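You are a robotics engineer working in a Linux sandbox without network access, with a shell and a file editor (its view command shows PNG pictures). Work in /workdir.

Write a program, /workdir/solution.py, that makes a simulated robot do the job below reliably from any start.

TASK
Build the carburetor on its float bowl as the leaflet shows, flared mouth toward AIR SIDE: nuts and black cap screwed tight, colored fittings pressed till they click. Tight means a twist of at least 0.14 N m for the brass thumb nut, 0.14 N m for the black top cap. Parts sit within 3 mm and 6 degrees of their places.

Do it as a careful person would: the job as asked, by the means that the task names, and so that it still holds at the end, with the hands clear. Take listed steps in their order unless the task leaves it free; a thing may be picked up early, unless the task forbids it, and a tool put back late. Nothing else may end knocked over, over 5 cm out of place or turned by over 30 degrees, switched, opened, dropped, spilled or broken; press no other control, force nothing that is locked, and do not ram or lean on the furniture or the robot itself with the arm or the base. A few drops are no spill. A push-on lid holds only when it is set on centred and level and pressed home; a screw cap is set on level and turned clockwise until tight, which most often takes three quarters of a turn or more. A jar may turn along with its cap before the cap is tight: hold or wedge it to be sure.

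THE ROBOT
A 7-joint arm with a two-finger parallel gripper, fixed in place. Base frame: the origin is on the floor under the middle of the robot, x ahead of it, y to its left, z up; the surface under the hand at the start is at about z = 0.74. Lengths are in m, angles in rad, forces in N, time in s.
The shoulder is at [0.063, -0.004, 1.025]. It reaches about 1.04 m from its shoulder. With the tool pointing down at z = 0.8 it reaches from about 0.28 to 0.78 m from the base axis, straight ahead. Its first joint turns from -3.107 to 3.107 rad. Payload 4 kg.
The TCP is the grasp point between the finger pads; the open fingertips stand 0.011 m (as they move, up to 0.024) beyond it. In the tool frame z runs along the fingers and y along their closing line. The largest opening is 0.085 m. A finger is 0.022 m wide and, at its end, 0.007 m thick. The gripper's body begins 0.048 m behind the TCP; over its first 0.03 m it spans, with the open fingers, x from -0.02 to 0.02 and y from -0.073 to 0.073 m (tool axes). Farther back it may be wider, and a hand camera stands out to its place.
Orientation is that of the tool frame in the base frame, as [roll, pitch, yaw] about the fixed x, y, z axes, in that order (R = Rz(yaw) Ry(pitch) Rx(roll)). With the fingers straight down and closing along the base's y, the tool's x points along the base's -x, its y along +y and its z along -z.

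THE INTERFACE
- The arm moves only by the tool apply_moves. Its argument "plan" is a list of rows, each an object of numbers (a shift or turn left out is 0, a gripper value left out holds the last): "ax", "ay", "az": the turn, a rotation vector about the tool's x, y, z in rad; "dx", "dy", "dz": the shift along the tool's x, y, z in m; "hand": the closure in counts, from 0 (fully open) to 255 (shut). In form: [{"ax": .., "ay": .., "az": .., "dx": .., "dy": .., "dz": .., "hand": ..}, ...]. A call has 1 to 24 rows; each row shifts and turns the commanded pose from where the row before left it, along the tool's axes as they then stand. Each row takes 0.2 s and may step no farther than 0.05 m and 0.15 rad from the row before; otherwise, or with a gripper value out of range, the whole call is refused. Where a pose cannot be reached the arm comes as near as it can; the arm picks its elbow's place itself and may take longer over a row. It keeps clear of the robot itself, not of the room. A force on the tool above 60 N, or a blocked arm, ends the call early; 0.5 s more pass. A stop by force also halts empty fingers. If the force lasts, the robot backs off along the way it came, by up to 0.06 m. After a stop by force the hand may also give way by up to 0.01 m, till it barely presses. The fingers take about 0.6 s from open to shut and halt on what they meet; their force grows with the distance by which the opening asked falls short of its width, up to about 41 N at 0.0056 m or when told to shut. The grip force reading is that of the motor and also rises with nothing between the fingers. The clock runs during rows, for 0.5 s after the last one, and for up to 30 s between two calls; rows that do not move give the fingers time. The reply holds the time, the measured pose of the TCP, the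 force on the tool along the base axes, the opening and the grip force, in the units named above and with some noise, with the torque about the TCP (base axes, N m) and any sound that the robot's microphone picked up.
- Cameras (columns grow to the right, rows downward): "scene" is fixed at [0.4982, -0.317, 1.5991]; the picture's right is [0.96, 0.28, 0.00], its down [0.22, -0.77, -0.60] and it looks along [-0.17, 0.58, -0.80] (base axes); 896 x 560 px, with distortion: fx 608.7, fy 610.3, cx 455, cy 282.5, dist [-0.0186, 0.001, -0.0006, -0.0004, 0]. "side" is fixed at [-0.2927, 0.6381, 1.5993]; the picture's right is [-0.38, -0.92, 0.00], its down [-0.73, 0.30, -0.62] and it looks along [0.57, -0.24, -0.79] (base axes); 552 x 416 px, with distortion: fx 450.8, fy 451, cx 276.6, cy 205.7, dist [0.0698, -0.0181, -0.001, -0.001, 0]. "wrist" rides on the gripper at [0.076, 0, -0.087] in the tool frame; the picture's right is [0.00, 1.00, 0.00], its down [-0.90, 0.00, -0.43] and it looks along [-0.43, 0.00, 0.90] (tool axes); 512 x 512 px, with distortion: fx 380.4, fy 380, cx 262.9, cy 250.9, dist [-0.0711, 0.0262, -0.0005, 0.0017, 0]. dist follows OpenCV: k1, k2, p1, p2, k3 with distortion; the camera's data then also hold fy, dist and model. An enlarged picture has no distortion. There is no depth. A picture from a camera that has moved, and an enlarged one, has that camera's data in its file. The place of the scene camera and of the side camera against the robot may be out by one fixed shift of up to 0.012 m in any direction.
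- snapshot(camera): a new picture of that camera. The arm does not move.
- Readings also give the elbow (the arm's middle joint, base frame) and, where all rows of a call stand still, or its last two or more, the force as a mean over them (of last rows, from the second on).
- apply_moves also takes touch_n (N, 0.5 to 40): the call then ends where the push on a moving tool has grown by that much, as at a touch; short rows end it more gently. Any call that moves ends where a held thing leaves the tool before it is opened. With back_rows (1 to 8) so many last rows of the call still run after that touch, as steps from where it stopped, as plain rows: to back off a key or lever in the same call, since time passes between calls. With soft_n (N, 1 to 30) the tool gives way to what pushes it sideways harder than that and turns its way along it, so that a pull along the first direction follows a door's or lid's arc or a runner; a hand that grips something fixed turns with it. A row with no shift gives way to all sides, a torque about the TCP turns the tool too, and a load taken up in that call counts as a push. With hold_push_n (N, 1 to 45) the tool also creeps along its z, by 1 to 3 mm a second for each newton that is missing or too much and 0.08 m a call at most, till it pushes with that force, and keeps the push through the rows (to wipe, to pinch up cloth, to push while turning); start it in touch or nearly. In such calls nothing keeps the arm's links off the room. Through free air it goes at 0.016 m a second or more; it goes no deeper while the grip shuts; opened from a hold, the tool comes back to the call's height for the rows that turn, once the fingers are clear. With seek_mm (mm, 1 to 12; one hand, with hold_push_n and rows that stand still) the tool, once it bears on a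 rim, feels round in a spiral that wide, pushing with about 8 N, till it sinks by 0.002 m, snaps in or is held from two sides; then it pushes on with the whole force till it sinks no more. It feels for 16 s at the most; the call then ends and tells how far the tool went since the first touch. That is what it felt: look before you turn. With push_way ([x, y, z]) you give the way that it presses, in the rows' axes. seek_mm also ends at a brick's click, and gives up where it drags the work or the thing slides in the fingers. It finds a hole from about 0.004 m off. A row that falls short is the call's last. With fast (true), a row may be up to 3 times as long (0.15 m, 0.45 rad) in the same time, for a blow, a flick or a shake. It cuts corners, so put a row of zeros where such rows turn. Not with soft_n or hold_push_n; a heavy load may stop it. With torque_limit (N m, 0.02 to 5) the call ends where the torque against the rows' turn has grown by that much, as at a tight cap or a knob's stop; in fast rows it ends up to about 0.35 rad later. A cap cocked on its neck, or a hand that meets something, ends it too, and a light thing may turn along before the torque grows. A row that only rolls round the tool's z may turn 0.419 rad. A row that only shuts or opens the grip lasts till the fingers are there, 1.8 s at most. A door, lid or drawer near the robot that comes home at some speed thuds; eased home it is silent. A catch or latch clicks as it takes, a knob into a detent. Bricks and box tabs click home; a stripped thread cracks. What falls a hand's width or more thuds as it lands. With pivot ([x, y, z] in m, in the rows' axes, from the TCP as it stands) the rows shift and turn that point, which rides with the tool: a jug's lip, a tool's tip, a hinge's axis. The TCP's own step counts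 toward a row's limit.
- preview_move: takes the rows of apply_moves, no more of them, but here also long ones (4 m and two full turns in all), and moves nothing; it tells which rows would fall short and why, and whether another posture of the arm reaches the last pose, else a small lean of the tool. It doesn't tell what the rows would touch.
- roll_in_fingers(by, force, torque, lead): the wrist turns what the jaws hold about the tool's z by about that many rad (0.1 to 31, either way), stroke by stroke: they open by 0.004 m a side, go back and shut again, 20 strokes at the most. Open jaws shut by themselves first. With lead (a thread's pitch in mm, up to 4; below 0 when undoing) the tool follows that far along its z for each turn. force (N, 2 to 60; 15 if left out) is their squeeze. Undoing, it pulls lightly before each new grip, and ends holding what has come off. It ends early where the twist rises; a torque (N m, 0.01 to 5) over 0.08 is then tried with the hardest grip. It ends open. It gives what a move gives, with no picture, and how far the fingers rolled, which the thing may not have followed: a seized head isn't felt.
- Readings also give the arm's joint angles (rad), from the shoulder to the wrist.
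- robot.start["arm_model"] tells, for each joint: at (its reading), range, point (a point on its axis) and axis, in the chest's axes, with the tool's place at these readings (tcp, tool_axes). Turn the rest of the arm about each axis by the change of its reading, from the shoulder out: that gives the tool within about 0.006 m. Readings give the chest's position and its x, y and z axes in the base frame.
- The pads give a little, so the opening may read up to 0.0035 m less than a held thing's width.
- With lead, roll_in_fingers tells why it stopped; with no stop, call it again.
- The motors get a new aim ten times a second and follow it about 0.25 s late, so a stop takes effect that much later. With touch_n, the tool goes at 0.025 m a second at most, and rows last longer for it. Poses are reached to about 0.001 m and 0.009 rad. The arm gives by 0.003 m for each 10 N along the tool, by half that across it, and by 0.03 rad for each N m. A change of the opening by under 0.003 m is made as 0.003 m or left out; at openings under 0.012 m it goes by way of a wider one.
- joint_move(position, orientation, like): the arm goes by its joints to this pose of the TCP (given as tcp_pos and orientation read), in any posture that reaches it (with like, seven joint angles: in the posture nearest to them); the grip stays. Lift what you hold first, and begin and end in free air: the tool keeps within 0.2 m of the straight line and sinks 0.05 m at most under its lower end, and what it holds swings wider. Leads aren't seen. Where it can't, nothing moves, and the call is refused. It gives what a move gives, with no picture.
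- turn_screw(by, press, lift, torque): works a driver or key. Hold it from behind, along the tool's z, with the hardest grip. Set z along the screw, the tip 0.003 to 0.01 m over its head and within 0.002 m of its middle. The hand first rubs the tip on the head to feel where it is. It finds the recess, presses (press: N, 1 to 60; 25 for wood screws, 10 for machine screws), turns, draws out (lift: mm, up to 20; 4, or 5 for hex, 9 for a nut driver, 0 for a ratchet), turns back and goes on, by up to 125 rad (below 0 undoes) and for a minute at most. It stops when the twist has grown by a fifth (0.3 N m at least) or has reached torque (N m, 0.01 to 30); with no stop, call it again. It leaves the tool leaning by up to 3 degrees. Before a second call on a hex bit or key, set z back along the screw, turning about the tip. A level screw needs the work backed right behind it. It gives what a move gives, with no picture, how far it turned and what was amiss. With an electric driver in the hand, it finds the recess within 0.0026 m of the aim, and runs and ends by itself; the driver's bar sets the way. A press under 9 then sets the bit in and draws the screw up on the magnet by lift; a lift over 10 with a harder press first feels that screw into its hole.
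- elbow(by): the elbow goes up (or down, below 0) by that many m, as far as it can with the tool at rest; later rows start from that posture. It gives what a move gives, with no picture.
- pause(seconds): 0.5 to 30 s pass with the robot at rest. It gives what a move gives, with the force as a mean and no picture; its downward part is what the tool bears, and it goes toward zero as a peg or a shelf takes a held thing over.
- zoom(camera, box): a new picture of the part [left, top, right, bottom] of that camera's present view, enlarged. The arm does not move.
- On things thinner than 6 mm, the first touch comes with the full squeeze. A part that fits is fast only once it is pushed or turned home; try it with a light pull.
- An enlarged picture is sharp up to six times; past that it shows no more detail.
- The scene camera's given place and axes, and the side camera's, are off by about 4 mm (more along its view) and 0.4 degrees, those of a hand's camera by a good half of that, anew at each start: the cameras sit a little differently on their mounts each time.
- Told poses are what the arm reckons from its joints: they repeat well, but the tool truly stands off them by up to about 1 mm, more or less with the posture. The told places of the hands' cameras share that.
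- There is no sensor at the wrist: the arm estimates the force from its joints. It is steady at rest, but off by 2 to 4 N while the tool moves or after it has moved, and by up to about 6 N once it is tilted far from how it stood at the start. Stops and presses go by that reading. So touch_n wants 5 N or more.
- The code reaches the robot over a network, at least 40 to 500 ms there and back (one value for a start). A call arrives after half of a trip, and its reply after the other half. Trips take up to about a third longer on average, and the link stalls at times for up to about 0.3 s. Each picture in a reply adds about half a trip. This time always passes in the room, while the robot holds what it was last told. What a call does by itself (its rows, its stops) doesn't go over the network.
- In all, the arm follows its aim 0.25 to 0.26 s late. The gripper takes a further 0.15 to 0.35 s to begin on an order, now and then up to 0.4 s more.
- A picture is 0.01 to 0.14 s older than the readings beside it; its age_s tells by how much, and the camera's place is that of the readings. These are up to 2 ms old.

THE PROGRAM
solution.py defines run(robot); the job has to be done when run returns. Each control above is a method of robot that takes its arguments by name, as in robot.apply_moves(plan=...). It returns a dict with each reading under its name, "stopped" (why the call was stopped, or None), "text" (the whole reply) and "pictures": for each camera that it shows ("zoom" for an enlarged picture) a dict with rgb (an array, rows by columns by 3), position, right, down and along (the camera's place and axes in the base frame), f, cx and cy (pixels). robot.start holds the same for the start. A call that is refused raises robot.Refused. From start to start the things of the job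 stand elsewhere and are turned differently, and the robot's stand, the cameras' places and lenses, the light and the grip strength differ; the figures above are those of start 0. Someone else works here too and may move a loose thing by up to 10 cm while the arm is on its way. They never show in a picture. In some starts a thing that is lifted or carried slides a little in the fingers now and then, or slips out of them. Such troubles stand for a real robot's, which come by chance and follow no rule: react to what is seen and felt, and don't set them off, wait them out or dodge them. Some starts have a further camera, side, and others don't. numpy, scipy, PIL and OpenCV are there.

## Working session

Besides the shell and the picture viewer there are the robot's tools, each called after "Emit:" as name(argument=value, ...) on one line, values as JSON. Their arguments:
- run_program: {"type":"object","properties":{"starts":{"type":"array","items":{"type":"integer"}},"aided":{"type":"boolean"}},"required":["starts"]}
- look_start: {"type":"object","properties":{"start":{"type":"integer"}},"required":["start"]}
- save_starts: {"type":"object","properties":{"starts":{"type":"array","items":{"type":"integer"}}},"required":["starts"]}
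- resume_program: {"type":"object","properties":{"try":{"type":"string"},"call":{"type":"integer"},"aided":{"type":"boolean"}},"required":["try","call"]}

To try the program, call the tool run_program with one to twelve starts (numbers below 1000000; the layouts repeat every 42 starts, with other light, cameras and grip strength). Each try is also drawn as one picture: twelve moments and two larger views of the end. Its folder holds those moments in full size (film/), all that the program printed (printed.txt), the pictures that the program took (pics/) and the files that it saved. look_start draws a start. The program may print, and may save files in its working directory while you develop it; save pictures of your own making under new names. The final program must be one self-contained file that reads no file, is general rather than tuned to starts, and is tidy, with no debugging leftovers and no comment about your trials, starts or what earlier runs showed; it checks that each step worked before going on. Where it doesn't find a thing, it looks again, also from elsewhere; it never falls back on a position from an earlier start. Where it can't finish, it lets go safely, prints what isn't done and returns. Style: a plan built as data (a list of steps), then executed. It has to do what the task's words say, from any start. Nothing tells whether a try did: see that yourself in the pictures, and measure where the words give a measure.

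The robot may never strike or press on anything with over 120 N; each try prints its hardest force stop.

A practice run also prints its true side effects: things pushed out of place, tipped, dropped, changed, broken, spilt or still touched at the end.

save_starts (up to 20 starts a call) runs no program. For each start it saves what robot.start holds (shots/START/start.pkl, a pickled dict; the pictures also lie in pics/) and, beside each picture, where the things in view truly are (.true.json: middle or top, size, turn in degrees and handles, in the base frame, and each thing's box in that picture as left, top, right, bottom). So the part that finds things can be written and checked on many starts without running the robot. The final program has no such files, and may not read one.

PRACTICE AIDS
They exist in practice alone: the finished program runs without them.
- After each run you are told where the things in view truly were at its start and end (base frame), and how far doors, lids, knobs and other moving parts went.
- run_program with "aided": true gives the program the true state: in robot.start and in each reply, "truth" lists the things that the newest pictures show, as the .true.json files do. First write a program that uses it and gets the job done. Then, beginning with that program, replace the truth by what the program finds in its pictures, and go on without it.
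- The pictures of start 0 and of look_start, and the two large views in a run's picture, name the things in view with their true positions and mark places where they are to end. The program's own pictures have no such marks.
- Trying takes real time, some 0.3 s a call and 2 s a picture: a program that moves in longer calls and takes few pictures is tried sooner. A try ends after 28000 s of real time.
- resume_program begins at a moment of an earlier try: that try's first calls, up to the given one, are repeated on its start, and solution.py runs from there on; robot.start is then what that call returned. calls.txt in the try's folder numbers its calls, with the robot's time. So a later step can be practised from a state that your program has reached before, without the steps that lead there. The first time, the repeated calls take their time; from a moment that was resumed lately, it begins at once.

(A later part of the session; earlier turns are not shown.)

Emit:
run_program(starts=[184,185,186,187,188,189,190,191,192,193,194,195])

```text
start 184: the program ran to its end; ended at 2114 s after 996 calls; force stops 0; side effects: none; picture: runs/057_start184/film.png
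truly, at the start (base frame, m): black float middle [0.241, 0.383, 0.752], turned -55.0 degrees; black float middle [0.322, 0.295, 0.752], turned -1.0 degrees; green bowl gasket middle [0.141, 0.467, 0.755], turned -45.0 degrees; carburetor body middle [0.386, 0.418, 0.779], turned -163.0 degrees; throttle slide middle [0.588, 0.109, 0.769], turned 83.0 degrees; brass jet needle middle [0.623, 0.227, 0.778], turned -45.0 degrees; slide spring middle [0.444, 0.173, 0.752], turned -64.0 degrees; brass thumb nut middle [0.229, 0.512, 0.751], turned 138.0 degrees; brass thumb nut middle [0.223, 0.677, 0.751], turned 52.0 degrees; black top cap middle [0.722, 0.022, 0.758], turned -131.0 degrees; red cable boot middle [0.376, 0.253, 0.748], turned -109.0 degrees; blue choke plunger middle [0.472, 0.088, 0.748], turned -95.0 degrees; yellow vent cap middle [0.707, 0.142, 0.773], turned -45.0 degrees; white fuel inlet middle [0.75, 0.099, 0.779], turned -45.0 degrees
truly, at the end (base frame, m): black float middle [0.517, 0.331, 0.776], turned -45.0 degrees; black float middle [0.493, 0.355, 0.776], turned -45.0 degrees; green bowl gasket middle [0.506, 0.344, 0.793], turned 135.0 degrees; carburetor body middle [0.504, 0.342, 0.834], turned -45.0 degrees; throttle slide middle [0.505, 0.343, 0.836], turned 112.0 degrees; brass jet needle middle [0.505, 0.343, 0.838], turned 36.0 degrees; slide spring middle [0.505, 0.343, 0.872], turned -52.0 degrees; brass thumb nut middle [0.46, 0.388, 0.815], turned -85.0 degrees; brass thumb nut middle [0.551, 0.298, 0.815], turned -85.0 degrees; black top cap middle [0.505, 0.344, 0.882], turned 58.0 degrees; red cable boot middle [0.505, 0.344, 0.903], turned 149.0 degrees; blue choke plunger middle [0.531, 0.369, 0.859], turned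 -5.0 degrees; yellow vent cap middle [0.478, 0.317, 0.859], turned -15.0 degrees; white fuel inlet middle [0.511, 0.31, 0.848], turned 29.0 degrees
Done: first float on its pin
Done: second float on its pin
Done: gasket over the studs
Done: body over the studs
Done: first thumb nut
Done: second thumb nut
Done: white inlet in the side boss
Done: blue choke in the rear boss
Done: yellow vent in the front boss
Done: slide in the tower
Done: needle in the slide
Done: spring in the slide
Done: black cap on the tower
Done: red boot on the cap

start 185: the program ran to its end; ended at 1851 s after 994 calls; force stops 0; side effects: none; picture: runs/057_start185/film.png
truly, at the start (base frame, m): black float middle [0.434, -0.02, 0.752], turned 67.0 degrees; black float middle [0.552, 0.111, 0.752], turned -10.0 degrees; green bowl gasket middle [0.38, 0.28, 0.755], turned -90.0 degrees; carburetor body middle [0.556, 0.241, 0.779], turned -120.0 degrees; throttle slide middle [0.626, -0.273, 0.769], turned -56.0 degrees; brass jet needle middle [0.551, -0.231, 0.778], turned -90.0 degrees; slide spring middle [0.363, 0.102, 0.752], turned -7.0 degrees; brass thumb nut middle [0.295, 0.322, 0.751], turned 85.0 degrees; brass thumb nut middle [0.505, 0.397, 0.751], turned -136.0 degrees; black top cap middle [0.54, -0.49, 0.758], turned 26.0 degrees; red cable boot middle [0.323, -0.079, 0.748], turned -149.0 degrees; blue choke plunger middle [0.635, -0.38, 0.748], turned -116.0 degrees; yellow vent cap middle [0.55, -0.35, 0.773], turned -90.0 degrees; white fuel inlet middle [0.55, -0.41, 0.779], turned -90.0 degrees; carburetor leaflet middle [0.799, 0.164, 0.873], turned -98.0 degrees
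truly, at the end (base frame, m): black float middle [0.55, -0.082, 0.776], turned 91.0 degrees; black float middle [0.55, -0.049, 0.776], turned -91.0 degrees; green bowl gasket middle [0.551, -0.066, 0.793], turned 90.0 degrees; carburetor body middle [0.549, -0.065, 0.834], turned -90.0 degrees; throttle slide middle [0.55, -0.065, 0.836], turned 2.0 degrees; brass jet needle middle [0.55, -0.065, 0.838], turned -78.0 degrees; slide spring middle [0.551, -0.065, 0.872], turned -23.0 degrees; brass thumb nut middle [0.55, -0.129, 0.815], turned -118.0 degrees; brass thumb nut middle [0.55, -0.001, 0.815], turned -113.0 degrees; black top cap middle [0.551, -0.065, 0.882], turned -147.0 degrees; red cable boot middle [0.551, -0.065, 0.903], turned -100.0 degrees; blue choke plunger middle [0.587, -0.065, 0.859], turned -158.0 degrees; yellow vent cap middle [0.513, -0.065, 0.859], turned -75.0 degrees; white fuel inlet middle [0.531, -0.093, 0.848], turned 0.0 degrees
Done: first float on its pin
Done: second float on its pin
Done: gasket over the studs
Done: body over the studs
Done: first thumb nut
Done: second thumb nut
Done: white inlet in the side boss
Done: blue choke in the rear boss
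Done: yellow vent in the front boss
Done: slide in the tower
Done: needle in the slide
Done: spring in the slide
Done: black cap on the tower
Done: red boot on the cap

start 186: the program ran to its end; ended at 1906 s after 1054 calls; force stops 0; side effects: none; picture: runs/057_start186/film.png
truly, at the start (base frame, m): black float middle [0.263, 0.332, 0.752], turned -126.0 degrees; black float middle [0.186, 0.735, 0.752], turned -30.0 degrees; green bowl gasket middle [0.141, 0.537, 0.755], turned -45.0 degrees; carburetor body middle [0.378, 0.546, 0.779], turned -135.0 degrees; throttle slide middle [0.563, 0.073, 0.769], turned -51.0 degrees; brass jet needle middle [0.623, 0.298, 0.778], turned -45.0 degrees; slide spring middle [0.655, 0.173, 0.752], turned 153.0 degrees; brass thumb nut middle [0.286, 0.573, 0.751], turned -76.0 degrees; brass thumb nut middle [0.072, 0.475, 0.751], turned -48.0 degrees; black top cap middle [0.354, 0.343, 0.758], turned 72.0 degrees; red cable boot middle [0.43, 0.206, 0.748], turned -124.0 degrees; blue choke plunger middle [0.501, 0.27, 0.748], turned -87.0 degrees; yellow vent cap middle [0.707, 0.212, 0.773], turned -45.0 degrees; white fuel inlet middle [0.75, 0.17, 0.779], turned -45.0 degrees
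truly, at the end (base frame, m): black float middle [0.494, 0.425, 0.776], turned 137.0 degrees; black float middle [0.517, 0.403, 0.776], turned -45.0 degrees; green bowl gasket middle [0.506, 0.414, 0.793], turned 135.0 degrees; carburetor body middle [0.504, 0.412, 0.834], turned -45.0 degrees; throttle slide middle [0.505, 0.414, 0.836], turned -20.0 degrees; brass jet needle middle [0.505, 0.414, 0.838], turned 2.0 degrees; slide spring middle [0.506, 0.414, 0.872], turned -174.0 degrees; brass thumb nut middle [0.46, 0.459, 0.815], turned -86.0 degrees; brass thumb nut middle [0.551, 0.369, 0.815], turned -86.0 degrees; black top cap middle [0.505, 0.414, 0.882], turned -141.0 degrees; red cable boot middle [0.505, 0.414, 0.903], turned 148.0 degrees; blue choke plunger middle [0.53, 0.439, 0.859], turned -9.0 degrees; yellow vent cap middle [0.478, 0.387, 0.859], turned -60.0 degrees; white fuel inlet middle [0.511, 0.38, 0.848], turned 44.0 degrees
Done: first float on its pin
Done: second float on its pin
Done: gasket over the studs
Done: body over the studs
Done: first thumb nut
Done: second thumb nut
Done: white inlet in the side boss
blue choke in the rear boss: the blue choke plunger is no longer at its place
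Done: blue choke in the rear boss
Done: yellow vent in the front boss
Done: slide in the tower
Done: needle in the slide
Done: spring in the slide
Done: black cap on the tower
Done: red boot on the cap

start 187: the program ran to its end; ended at 1952 s after 988 calls; force stops 0; side effects: none; picture: runs/057_start187/film.png
truly, at the start (base frame, m): black float middle [0.443, -0.049, 0.752], turned 115.0 degrees; black float middle [0.39, 0.052, 0.752], turned -21.0 degrees; green bowl gasket middle [0.383, 0.181, 0.755], turned -87.0 degrees; carburetor body middle [0.556, 0.178, 0.779], turned -26.0 degrees; throttle slide middle [0.343, -0.368, 0.769], turned 168.0 degrees; brass jet needle middle [0.551, -0.331, 0.778], turned -90.0 degrees; slide spring middle [0.453, -0.256, 0.752], turned -159.0 degrees; brass thumb nut middle [0.578, -0.042, 0.751], turned 163.0 degrees; brass thumb nut middle [0.428, -0.159, 0.751], turned -92.0 degrees; black top cap middle [0.427, -0.338, 0.758], turned 122.0 degrees; red cable boot middle [0.397, -0.609, 0.748], turned -127.0 degrees; blue choke plunger middle [0.49, -0.445, 0.748], turned -90.0 degrees; yellow vent cap middle [0.55, -0.45, 0.773], turned -90.0 degrees; white fuel inlet middle [0.55, -0.51, 0.779], turned -90.0 degrees
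truly, at the end (base frame, m): black float middle [0.55, -0.149, 0.776], turned 89.0 degrees; black float middle [0.549, -0.181, 0.776], turned -91.0 degrees; green bowl gasket middle [0.55, -0.165, 0.793], turned 90.0 degrees; carburetor body middle [0.548, -0.165, 0.834], turned -90.0 degrees; throttle slide middle [0.55, -0.166, 0.836], turned -160.0 degrees; brass jet needle middle [0.55, -0.166, 0.838], turned -24.0 degrees; slide spring middle [0.55, -0.165, 0.872], turned -142.0 degrees; brass thumb nut middle [0.55, -0.101, 0.815], turned -122.0 degrees; brass thumb nut middle [0.55, -0.229, 0.815], turned -135.0 degrees; black top cap middle [0.55, -0.165, 0.882], turned -62.0 degrees; red cable boot middle [0.55, -0.165, 0.903], turned -118.0 degrees; blue choke plunger middle [0.586, -0.165, 0.859], turned 36.0 degrees; yellow vent cap middle [0.512, -0.166, 0.859], turned -45.0 degrees; white fuel inlet middle [0.53, -0.193, 0.848], turned 0.0 degrees
Done: first float on its pin
Done: second float on its pin
Done: gasket over the studs
Done: body over the studs
Done: first thumb nut
Done: second thumb nut
Done: white inlet in the side boss
Done: blue choke in the rear boss
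Done: yellow vent in the front boss
Done: slide in the tower
Done: needle in the slide
Done: spring in the slide
Done: black cap on the tower
Done: red boot on the cap

start 188: the program ran to its end; ended at 2402 s after 1132 calls; force stops 0; side effects: none; picture: runs/057_start188/film.png
truly, at the start (base frame, m): black float middle [0.54, 0.158, 0.752], turned -88.0 degrees; black float middle [0.386, 0.61, 0.752], turned -84.0 degrees; green bowl gasket middle [0.177, 0.502, 0.755], turned -45.0 degrees; carburetor body middle [0.396, 0.332, 0.779], turned 76.0 degrees; throttle slide middle [0.858, 0.127, 0.769], turned 35.0 degrees; brass jet needle middle [0.659, 0.262, 0.778], turned -45.0 degrees; slide spring middle [0.582, 0.045, 0.752], turned -124.0 degrees; brass thumb nut middle [0.257, 0.676, 0.751], turned -86.0 degrees; brass thumb nut middle [0.509, 0.53, 0.751], turned -178.0 degrees; black top cap middle [0.566, 0.239, 0.758], turned 90.0 degrees; red cable boot middle [0.479, 0.265, 0.748], turned 29.0 degrees; blue choke plunger middle [0.646, 0.048, 0.748], turned -40.0 degrees; yellow vent cap middle [0.742, 0.177, 0.773], turned -45.0 degrees; white fuel inlet middle [0.785, 0.135, 0.779], turned -45.0 degrees
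truly, at the end (base frame, m): black float middle [0.552, 0.368, 0.776], turned -45.0 degrees; black float middle [0.53, 0.39, 0.776], turned -45.0 degrees; green bowl gasket middle [0.541, 0.379, 0.793], turned 135.0 degrees; carburetor body middle [0.54, 0.377, 0.834], turned -45.0 degrees; throttle slide middle [0.541, 0.379, 0.836], turned 69.0 degrees; brass jet needle middle [0.542, 0.379, 0.838], turned -19.0 degrees; slide spring middle [0.542, 0.379, 0.872], turned -79.0 degrees; brass thumb nut middle [0.586, 0.333, 0.815], turned -75.0 degrees; brass thumb nut middle [0.496, 0.424, 0.815], turned -74.0 degrees; black top cap middle [0.541, 0.378, 0.882], turned -116.0 degrees; red cable boot middle [0.541, 0.378, 0.903], turned -62.0 degrees; blue choke plunger middle [0.566, 0.404, 0.859], turned -31.0 degrees; yellow vent cap middle [0.514, 0.352, 0.859], turned -15.0 degrees; white fuel inlet middle [0.547, 0.344, 0.848], turned 0.0 degrees
first float on its pin: the float is no longer at its place
Done: first float on its pin
Done: second float on its pin
Done: gasket over the studs
Done: body over the studs
Done: first thumb nut
Done: second thumb nut
Done: white inlet in the side boss
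Done: blue choke in the rear boss
Done: yellow vent in the front boss
Done: slide in the tower
Done: needle in the slide
Done: spring in the slide
Done: black cap on the tower
Done: red boot on the cap

start 189: the program ran to its end; ended at 2051 s after 1075 calls; force stops 0; side effects: none; picture: runs/057_start189/film.png
truly, at the start (base frame, m): black float middle [0.428, -0.206, 0.752], turned 69.0 degrees; black float middle [0.571, 0.098, 0.752], turned 17.0 degrees; green bowl gasket middle [0.38, 0.28, 0.755], turned -90.0 degrees; carburetor body middle [0.389, -0.013, 0.779], turned -156.0 degrees; throttle slide middle [0.632, -0.163, 0.769], turned -64.0 degrees; brass jet needle middle [0.551, -0.231, 0.778], turned -90.0 degrees; slide spring middle [0.374, -0.282, 0.752], turned 146.0 degrees; brass thumb nut middle [0.502, 0.25, 0.751], turned 18.0 degrees; brass thumb nut middle [0.29, 0.24, 0.751], turned -31.0 degrees; black top cap middle [0.586, -0.513, 0.758], turned 52.0 degrees; red cable boot middle [0.486, -0.202, 0.748], turned 24.0 degrees; blue choke plunger middle [0.368, -0.386, 0.748], turned 76.0 degrees; yellow vent cap middle [0.55, -0.35, 0.773], turned -90.0 degrees; white fuel inlet middle [0.55, -0.41, 0.779], turned -90.0 degrees
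truly, at the end (base frame, m): black float middle [0.55, -0.082, 0.776], turned 90.0 degrees; black float middle [0.55, -0.048, 0.776], turned 89.0 degrees; green bowl gasket middle [0.55, -0.065, 0.793], turned 90.0 degrees; carburetor body middle [0.548, -0.065, 0.834], turned -90.0 degrees; throttle slide middle [0.55, -0.065, 0.836], turned 11.0 degrees; slide spring middle [0.551, -0.065, 0.872], turned -168.0 degrees; brass thumb nut middle [0.55, -0.001, 0.815], turned -125.0 degrees; brass thumb nut middle [0.55, -0.129, 0.815], turned -139.0 degrees; black top cap middle [0.55, -0.065, 0.881], turned 173.0 degrees; red cable boot middle [0.55, -0.065, 0.903], turned 94.0 degrees; blue choke plunger middle [0.586, -0.065, 0.859], turned 169.0 degrees; yellow vent cap middle [0.512, -0.065, 0.859], turned -46.0 degrees; white fuel inlet middle [0.53, -0.093, 0.848], turned -3.0 degrees
Done: first float on its pin
Done: second float on its pin
Done: gasket over the studs
Done: body over the studs
Done: first thumb nut
Done: second thumb nut
Done: white inlet in the side boss
Done: blue choke in the rear boss
Done: yellow vent in the front boss
Done: slide in the tower
Done: needle in the slide
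Done: spring in the slide
Done: black cap on the tower
Done: red boot on the cap

start 190: the program ran to its end; ended at 2503 s after 1102 calls; force stops 0; side effects: none; picture: runs/057_start190/film.png
truly, at the start (base frame, m): black float middle [0.297, 0.521, 0.752], turned -152.0 degrees; black float middle [0.597, 0.427, 0.752], turned -78.0 degrees; green bowl gasket middle [0.177, 0.502, 0.755], turned -45.0 degrees; carburetor body middle [0.326, 0.631, 0.779], turned -58.0 degrees; throttle slide middle [0.932, 0.101, 0.769], turned 104.0 degrees; brass jet needle middle [0.659, 0.262, 0.778], turned -45.0 degrees; slide spring middle [0.699, 0.332, 0.752], turned 149.0 degrees; brass thumb nut middle [0.442, 0.264, 0.751], turned 150.0 degrees; brass thumb nut middle [0.409, 0.516, 0.751], turned 135.0 degrees; black top cap middle [0.825, 0.188, 0.758], turned -170.0 degrees; red cable boot middle [0.658, 0.377, 0.748], turned -133.0 degrees; blue choke plunger middle [0.42, 0.449, 0.748], turned -96.0 degrees; yellow vent cap middle [0.742, 0.177, 0.773], turned -45.0 degrees; white fuel inlet middle [0.785, 0.135, 0.779], turned -45.0 degrees; carburetor leaflet middle [0.513, 0.701, 0.873], turned -47.0 degrees
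truly, at the end (base frame, m): black float middle [0.529, 0.39, 0.776], turned 135.0 degrees; black float middle [0.552, 0.366, 0.776], turned -45.0 degrees; green bowl gasket middle [0.541, 0.379, 0.793], turned 135.0 degrees; carburetor body middle [0.539, 0.377, 0.834], turned -45.0 degrees; throttle slide middle [0.541, 0.378, 0.836], turned 160.0 degrees; brass jet needle middle [0.541, 0.378, 0.838], turned -45.0 degrees; slide spring middle [0.541, 0.378, 0.872], turned 18.0 degrees; brass thumb nut middle [0.586, 0.333, 0.815], turned 99.0 degrees; brass thumb nut middle [0.496, 0.424, 0.815], turned 127.0 degrees; black top cap middle [0.541, 0.378, 0.882], turned 18.0 degrees; red cable boot middle [0.541, 0.378, 0.903], turned 151.0 degrees; blue choke plunger middle [0.566, 0.404, 0.859], turned -19.0 degrees; yellow vent cap middle [0.514, 0.351, 0.859], turned -15.0 degrees; white fuel inlet middle [0.547, 0.344, 0.848], turned 45.0 degrees
Done: first float on its pin
Done: second float on its pin
Done: gasket over the studs
Done: body over the studs
Done: first thumb nut
second thumb nut: the thumb nut slipped out of the fingers
Done: second thumb nut
Done: white inlet in the side boss
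Done: blue choke in the rear boss
Done: yellow vent in the front boss
Done: slide in the tower
Done: needle in the slide
Done: spring in the slide
Done: black cap on the tower
Done: red boot on the cap

start 191: the program ran to its end; ended at 2009 s after 1019 calls; force stops 0; side effects: none; picture: runs/057_start191/film.png
truly, at the start (base frame, m): black float middle [0.224, 0.589, 0.752], turned -139.0 degrees; black float middle [0.474, 0.567, 0.752], turned -10.0 degrees; green bowl gasket middle [0.106, 0.573, 0.755], turned -45.0 degrees; carburetor body middle [0.284, 0.448, 0.779], turned 99.0 degrees; throttle slide middle [0.371, 0.237, 0.769], turned 59.0 degrees; brass jet needle middle [0.588, 0.333, 0.778], turned -45.0 degrees; slide spring middle [0.301, 0.277, 0.752], turned 11.0 degrees; brass thumb nut middle [0.298, 0.705, 0.751], turned 20.0 degrees; brass thumb nut middle [0.204, 0.705, 0.751], turned 62.0 degrees; black top cap middle [0.493, 0.296, 0.758], turned 111.0 degrees; red cable boot middle [0.216, 0.305, 0.748], turned 22.0 degrees; blue choke plunger middle [0.464, 0.181, 0.748], turned -174.0 degrees; yellow vent cap middle [0.672, 0.248, 0.773], turned -45.0 degrees; white fuel inlet middle [0.714, 0.205, 0.779], turned -45.0 degrees
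truly, at the end (base frame, m): black float middle [0.481, 0.438, 0.776], turned 134.0 degrees; black float middle [0.458, 0.461, 0.776], turned -45.0 degrees; green bowl gasket middle [0.47, 0.449, 0.793], turned -45.0 degrees; carburetor body middle [0.469, 0.448, 0.834], turned -45.0 degrees; throttle slide middle [0.471, 0.45, 0.836], turned 82.0 degrees; slide spring middle [0.471, 0.45, 0.872], turned -68.0 degrees; brass thumb nut middle [0.515, 0.404, 0.815], turned 61.0 degrees; brass thumb nut middle [0.425, 0.494, 0.815], turned -81.0 degrees; black top cap middle [0.47, 0.45, 0.882], turned -128.0 degrees; red cable boot middle [0.47, 0.45, 0.903], turned -60.0 degrees; blue choke plunger middle [0.496, 0.475, 0.859], turned -51.0 degrees; yellow vent cap middle [0.443, 0.423, 0.859], turned 0.0 degrees; white fuel inlet middle [0.476, 0.416, 0.848], turned 30.0 degrees
Done: first float on its pin
Done: second float on its pin
Done: gasket over the studs
Done: body over the studs
Done: first thumb nut
second thumb nut: the thumb nut slipped out of the fingers
Done: second thumb nut
Done: white inlet in the side boss
Done: blue choke in the rear boss
Done: yellow vent in the front boss
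Done: slide in the tower
Done: needle in the slide
spring in the slide: the slide spring is no longer at its place
Done: spring in the slide
Done: black cap on the tower
Done: red boot on the cap

start 192: the program ran to its end; ended at 1851 s after 960 calls; force stops 0; side effects: none; picture: runs/057_start192/film.png
truly, at the start (base frame, m): black float middle [0.623, -0.099, 0.752], turned -6.0 degrees; black float middle [0.384, 0.191, 0.752], turned 119.0 degrees; green bowl gasket middle [0.383, 0.336, 0.755], turned -89.0 degrees; carburetor body middle [0.439, 0.044, 0.779], turned -99.0 degrees; throttle slide middle [0.623, -0.291, 0.769], turned -157.0 degrees; brass jet needle middle [0.551, -0.181, 0.778], turned -90.0 degrees; slide spring middle [0.484, -0.136, 0.752], turned 46.0 degrees; brass thumb nut middle [0.346, 0.076, 0.751], turned -52.0 degrees; brass thumb nut middle [0.507, 0.285, 0.751], turned -13.0 degrees; black top cap middle [0.374, -0.125, 0.758], turned -178.0 degrees; red cable boot middle [0.361, -0.186, 0.748], turned -45.0 degrees; blue choke plunger middle [0.373, -0.311, 0.748], turned -69.0 degrees; yellow vent cap middle [0.55, -0.3, 0.773], turned -90.0 degrees; white fuel inlet middle [0.55, -0.36, 0.779], turned -90.0 degrees; carburetor leaflet middle [0.769, 0.251, 0.873], turned -90.0 degrees
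truly, at the end (base frame, m): black float middle [0.55, 0.002, 0.776], turned 90.0 degrees; black float middle [0.549, -0.032, 0.776], turned 92.0 degrees; green bowl gasket middle [0.551, -0.015, 0.793], turned 90.0 degrees; carburetor body middle [0.548, -0.016, 0.834], turned -90.0 degrees; throttle slide middle [0.551, -0.016, 0.836], turned 28.0 degrees; brass jet needle middle [0.551, -0.015, 0.838], turned -46.0 degrees; slide spring middle [0.55, -0.016, 0.872], turned 59.0 degrees; brass thumb nut middle [0.55, -0.079, 0.815], turned -137.0 degrees; brass thumb nut middle [0.55, 0.049, 0.815], turned 45.0 degrees; black top cap middle [0.55, -0.016, 0.882], turned -16.0 degrees; red cable boot middle [0.55, -0.016, 0.903], turned -107.0 degrees; blue choke plunger middle [0.586, -0.016, 0.859], turned -144.0 degrees; yellow vent cap middle [0.512, -0.016, 0.859], turned -76.0 degrees; white fuel inlet middle [0.53, -0.044, 0.848], turned -16.0 degrees
Done: first float on its pin
Done: second float on its pin
Done: gasket over the studs
Done: body over the studs
Done: first thumb nut
Done: second thumb nut
Done: white inlet in the side boss
Done: blue choke in the rear boss
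Done: yellow vent in the front boss
Done: slide in the tower
Done: needle in the slide
Done: spring in the slide
Done: black cap on the tower
Done: red boot on the cap

start 193: the program ran to its end; ended at 2350 s after 1308 calls; force stops 0; side effects: none; picture: runs/057_start193/film.png
truly, at the start (base frame, m): black float middle [0.528, 0.187, 0.752], turned -143.0 degrees; black float middle [0.171, 0.532, 0.752], turned -155.0 degrees; green bowl gasket middle [0.177, 0.431, 0.755], turned -45.0 degrees; carburetor body middle [0.365, 0.497, 0.779], turned 98.0 degrees; throttle slide middle [0.682, 0.25, 0.769], turned -87.0 degrees; brass jet needle middle [0.659, 0.192, 0.778], turned -45.0 degrees; slide spring middle [0.702, 0.041, 0.752], turned 42.0 degrees; brass thumb nut middle [0.338, 0.283, 0.751], turned -25.0 degrees; brass thumb nut middle [0.419, 0.297, 0.751], turned 42.0 degrees; black top cap middle [0.501, 0.129, 0.758], turned -50.0 degrees; red cable boot middle [0.274, 0.334, 0.748], turned -161.0 degrees; blue choke plunger middle [0.788, 0.185, 0.748], turned -55.0 degrees; yellow vent cap middle [0.742, 0.106, 0.773], turned -45.0 degrees; white fuel inlet middle [0.785, 0.064, 0.779], turned -45.0 degrees; carburetor leaflet middle [0.558, 0.648, 0.873], turned -37.0 degrees
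truly, at the end (base frame, m): black float middle [0.529, 0.319, 0.776], turned -45.0 degrees; black float middle [0.553, 0.296, 0.776], turned 136.0 degrees; green bowl gasket middle [0.541, 0.308, 0.793], turned 135.0 degrees; carburetor body middle [0.54, 0.306, 0.834], turned -45.0 degrees; throttle slide middle [0.541, 0.308, 0.836], turned -54.0 degrees; brass jet needle middle [0.541, 0.308, 0.838], turned -51.0 degrees; slide spring middle [0.541, 0.307, 0.872], turned 71.0 degrees; brass thumb nut middle [0.496, 0.353, 0.815], turned -90.0 degrees; brass thumb nut middle [0.586, 0.262, 0.815], turned -80.0 degrees; black top cap middle [0.541, 0.307, 0.882], turned 110.0 degrees; red cable boot middle [0.541, 0.307, 0.903], turned 140.0 degrees; blue choke plunger middle [0.567, 0.333, 0.859], turned -124.0 degrees; yellow vent cap middle [0.514, 0.281, 0.859], turned 30.0 degrees; white fuel inlet middle [0.547, 0.274, 0.848], turned 45.0 degrees
Done: first float on its pin
Done: second float on its pin
Done: gasket over the studs
Done: body over the studs
Done: first thumb nut
Done: second thumb nut
Done: white inlet in the side boss
Done: blue choke in the rear boss
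Done: yellow vent in the front boss
Done: slide in the tower
Done: needle in the slide
Done: spring in the slide
black cap on the tower: the black top cap is no longer at its place
Done: black cap on the tower
Done: red boot on the cap

start 194: the program ran to its end; ended at 1863 s after 1076 calls; force stops 0; side effects: none; picture: runs/057_start194/film.png
truly, at the start (base frame, m): black float middle [0.326, 0.418, 0.752], turned 162.0 degrees; black float middle [0.262, 0.719, 0.752], turned -39.0 degrees; green bowl gasket middle [0.141, 0.537, 0.755], turned -45.0 degrees; carburetor body middle [0.333, 0.585, 0.779], turned -53.0 degrees; throttle slide middle [0.623, -0.032, 0.769], turned -25.0 degrees; brass jet needle middle [0.623, 0.298, 0.778], turned -45.0 degrees; slide spring middle [0.379, 0.229, 0.752], turned 77.0 degrees; brass thumb nut middle [0.29, 0.328, 0.751], turned 38.0 degrees; brass thumb nut middle [0.188, 0.423, 0.751], turned -49.0 degrees; black top cap middle [0.456, 0.263, 0.758], turned 2.0 degrees; red cable boot middle [0.428, 0.467, 0.748], turned 107.0 degrees; blue choke plunger middle [0.539, 0.493, 0.748], turned -89.0 degrees; yellow vent cap middle [0.707, 0.212, 0.773], turned -45.0 degrees; white fuel inlet middle [0.75, 0.17, 0.779], turned -45.0 degrees
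truly, at the end (base frame, m): black float middle [0.518, 0.402, 0.776], turned 135.0 degrees; black float middle [0.494, 0.425, 0.776], turned -46.0 degrees; green bowl gasket middle [0.506, 0.414, 0.793], turned 135.0 degrees; carburetor body middle [0.504, 0.413, 0.834], turned -45.0 degrees; throttle slide middle [0.505, 0.413, 0.836], turned 18.0 degrees; brass jet needle middle [0.505, 0.413, 0.838], turned 19.0 degrees; slide spring middle [0.506, 0.413, 0.872], turned 92.0 degrees; brass thumb nut middle [0.46, 0.459, 0.815], turned -100.0 degrees; brass thumb nut middle [0.551, 0.368, 0.815], turned -88.0 degrees; black top cap middle [0.506, 0.414, 0.882], turned 165.0 degrees; red cable boot middle [0.506, 0.414, 0.903], turned -73.0 degrees; blue choke plunger middle [0.531, 0.439, 0.859], turned -35.0 degrees; yellow vent cap middle [0.479, 0.387, 0.859], turned -45.0 degrees; white fuel inlet middle [0.511, 0.38, 0.848], turned 28.0 degrees
Done: first float on its pin
Done: second float on its pin
Done: gasket over the studs
Done: body over the studs
Done: first thumb nut
Done: second thumb nut
Done: white inlet in the side boss
Done: blue choke in the rear boss
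Done: yellow vent in the front boss
Done: slide in the tower
Done: needle in the slide
Done: spring in the slide
Done: black cap on the tower
Done: red boot on the cap

start 195: the program ran to its end; ended at 2143 s after 1048 calls; force stops 0; side effects: none; picture: runs/057_start195/film.png
truly, at the start (base frame, m): black float middle [0.238, 0.491, 0.752], turned -132.0 degrees; black float middle [0.353, 0.746, 0.752], turned -162.0 degrees; green bowl gasket middle [0.14, 0.612, 0.755], turned -48.0 degrees; carburetor body middle [0.341, 0.603, 0.779], turned -45.0 degrees; throttle slide middle [0.513, 0.226, 0.769], turned 83.0 degrees; brass jet needle middle [0.623, 0.368, 0.778], turned -45.0 degrees; slide spring middle [0.599, 0.485, 0.752], turned -84.0 degrees; brass thumb nut middle [0.447, 0.624, 0.751], turned 12.0 degrees; brass thumb nut middle [0.255, 0.556, 0.751], turned -171.0 degrees; black top cap middle [0.713, 0.158, 0.758], turned 123.0 degrees; red cable boot middle [0.389, 0.387, 0.748], turned -136.0 degrees; blue choke plunger middle [0.564, 0.261, 0.748], turned -71.0 degrees; yellow vent cap middle [0.707, 0.283, 0.773], turned -45.0 degrees; white fuel inlet middle [0.749, 0.241, 0.779], turned -45.0 degrees
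truly, at the end (base frame, m): black float middle [0.517, 0.473, 0.776], turned 135.0 degrees; black float middle [0.494, 0.496, 0.776], turned -45.0 degrees; green bowl gasket middle [0.506, 0.484, 0.793], turned -45.0 degrees; carburetor body middle [0.504, 0.483, 0.834], turned -45.0 degrees; brass jet needle middle [0.505, 0.484, 0.838], turned -49.0 degrees; slide spring middle [0.505, 0.485, 0.872], turned -68.0 degrees; brass thumb nut middle [0.551, 0.439, 0.815], turned 97.0 degrees; brass thumb nut middle [0.46, 0.53, 0.815], turned 91.0 degrees; black top cap middle [0.505, 0.485, 0.882], turned -55.0 degrees; red cable boot middle [0.505, 0.485, 0.903], turned -66.0 degrees; blue choke plunger middle [0.531, 0.51, 0.859], turned -85.0 degrees; yellow vent cap middle [0.478, 0.458, 0.859], turned 46.0 degrees; white fuel inlet middle [0.511, 0.451, 0.848], turned 30.0 degrees
Done: first float on its pin
Done: second float on its pin
Done: gasket over the studs
Done: body over the studs
Done: first thumb nut
Done: second thumb nut
Done: white inlet in the side boss
Done: blue choke in the rear boss
Done: yellow vent in the front boss
Done: slide in the tower
Done: needle in the slide
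Done: spring in the slide
Done: black cap on the tower
Done: red boot on the cap
```

```bash
cd /workdir && cat dev/tower.py && python3 dev/tower.py runs/057_start189 0.55 -0.065 dev/a.png 14 8; python3 dev/tower.py runs/057_start191 0.4705 0.4495 dev/b.png 14 8; python3 dev/tower.py runs/057_start195 0.505 0.4845 dev/c.png 14 8; ls runs/057_start189
```

```text
"tower.py RUNDIR x y : the wrist pictures that look at the tower from close by, late in the run"
import sys, glob, json, numpy as np, cv2
run, x, y = sys.argv[1], float(sys.argv[2]), float(sys.argv[3])
P = np.array([x, y, 0.875]); out = []
for f in sorted(glob.glob(run + '/pics/*zoom*.png'), key=lambda f: int(f.split('/')[-1].split('_')[0])):
    j = json.load(open(f[:-4] + '.json')); d = P - j['position']
    u, v, w = d @ j['right'], d @ j['down'], d @ j['along']
    im = cv2.imread(f); px, py = j['f'] * u / w + j['cx'], j['f'] * v / w + j['cy']
    if 0 < w < .3 and .2 * im.shape[1] < px < .8 * im.shape[1] and .1 * im.shape[0] < py < .9 * im.shape[0]:
        r = int(j['f'] * .035 / w); c = cv2.getRectSubPix(im, (2 * r, 2 * r), (px, py)); c = cv2.resize(c, (200, 200), interpolation=cv2.INTER_AREA)
        cv2.putText(c, f.split('/')[-1][:4], (3, 14), 0, .5, (0, 255, 255), 1); out.append(c)
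out = out[-int(sys.argv[5]):][:int(sys.argv[6])]
cv2.imwrite(sys.argv[4], np.hstack(out))
calls.txt
film
film.png
pics
printed.txt
solution.py
```

View /workdir/runs/057_start189/film.png

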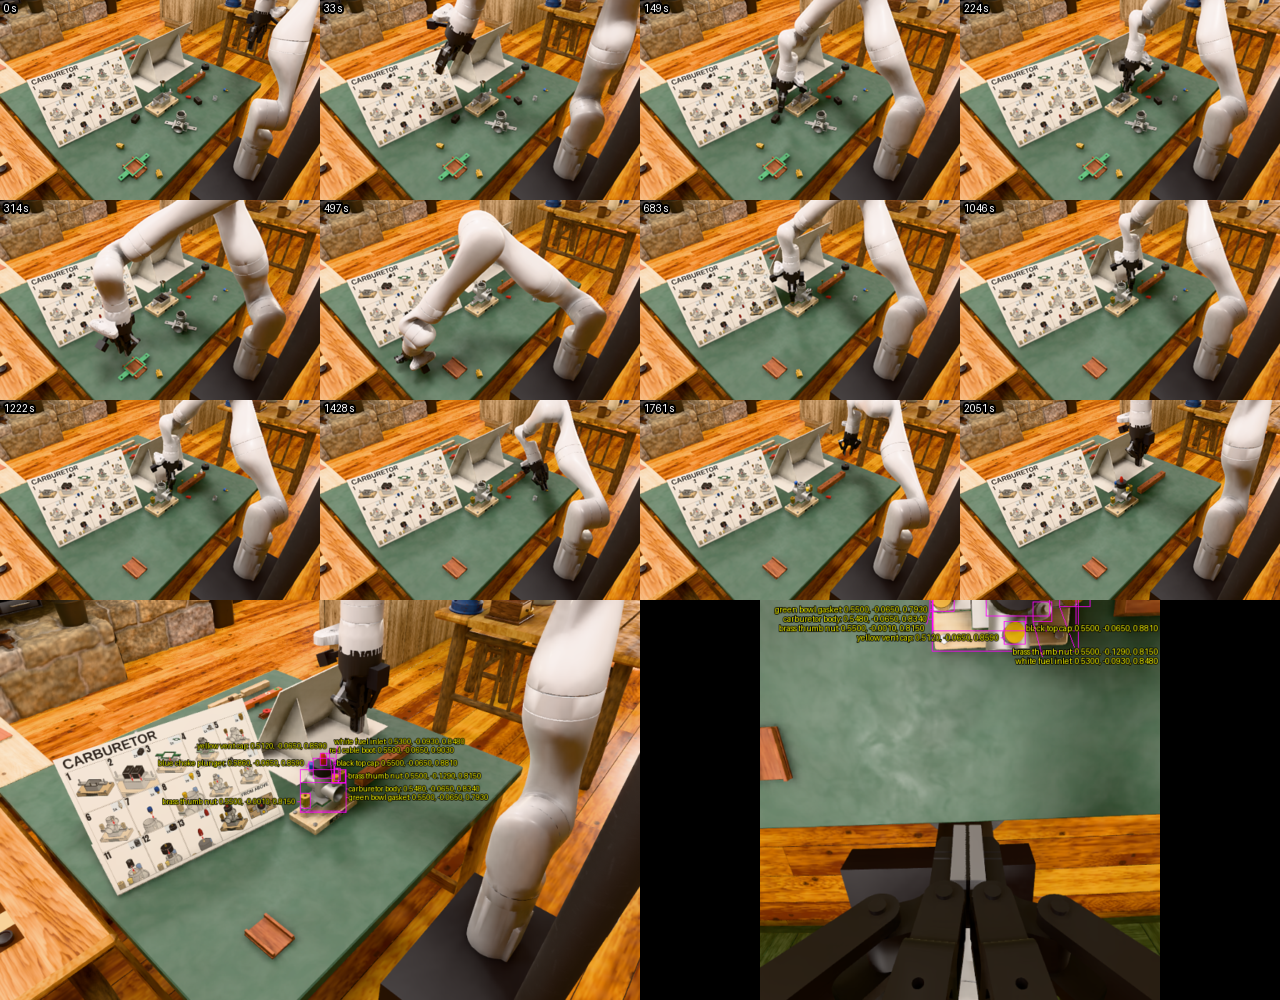

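```bash
cd /workdir && python3 -c "
import cv2, numpy as np
ims=[cv2.imread(f'dev/{n}.png') for n in 'abc']
w=max(i.shape[1] for i in ims)
cv2.imwrite('dev/abc.png', np.vstack([np.pad(i,((0,0),(0,w-i.shape[1]),(0,0))) for i in ims]))"
```

```text
(no output)
```

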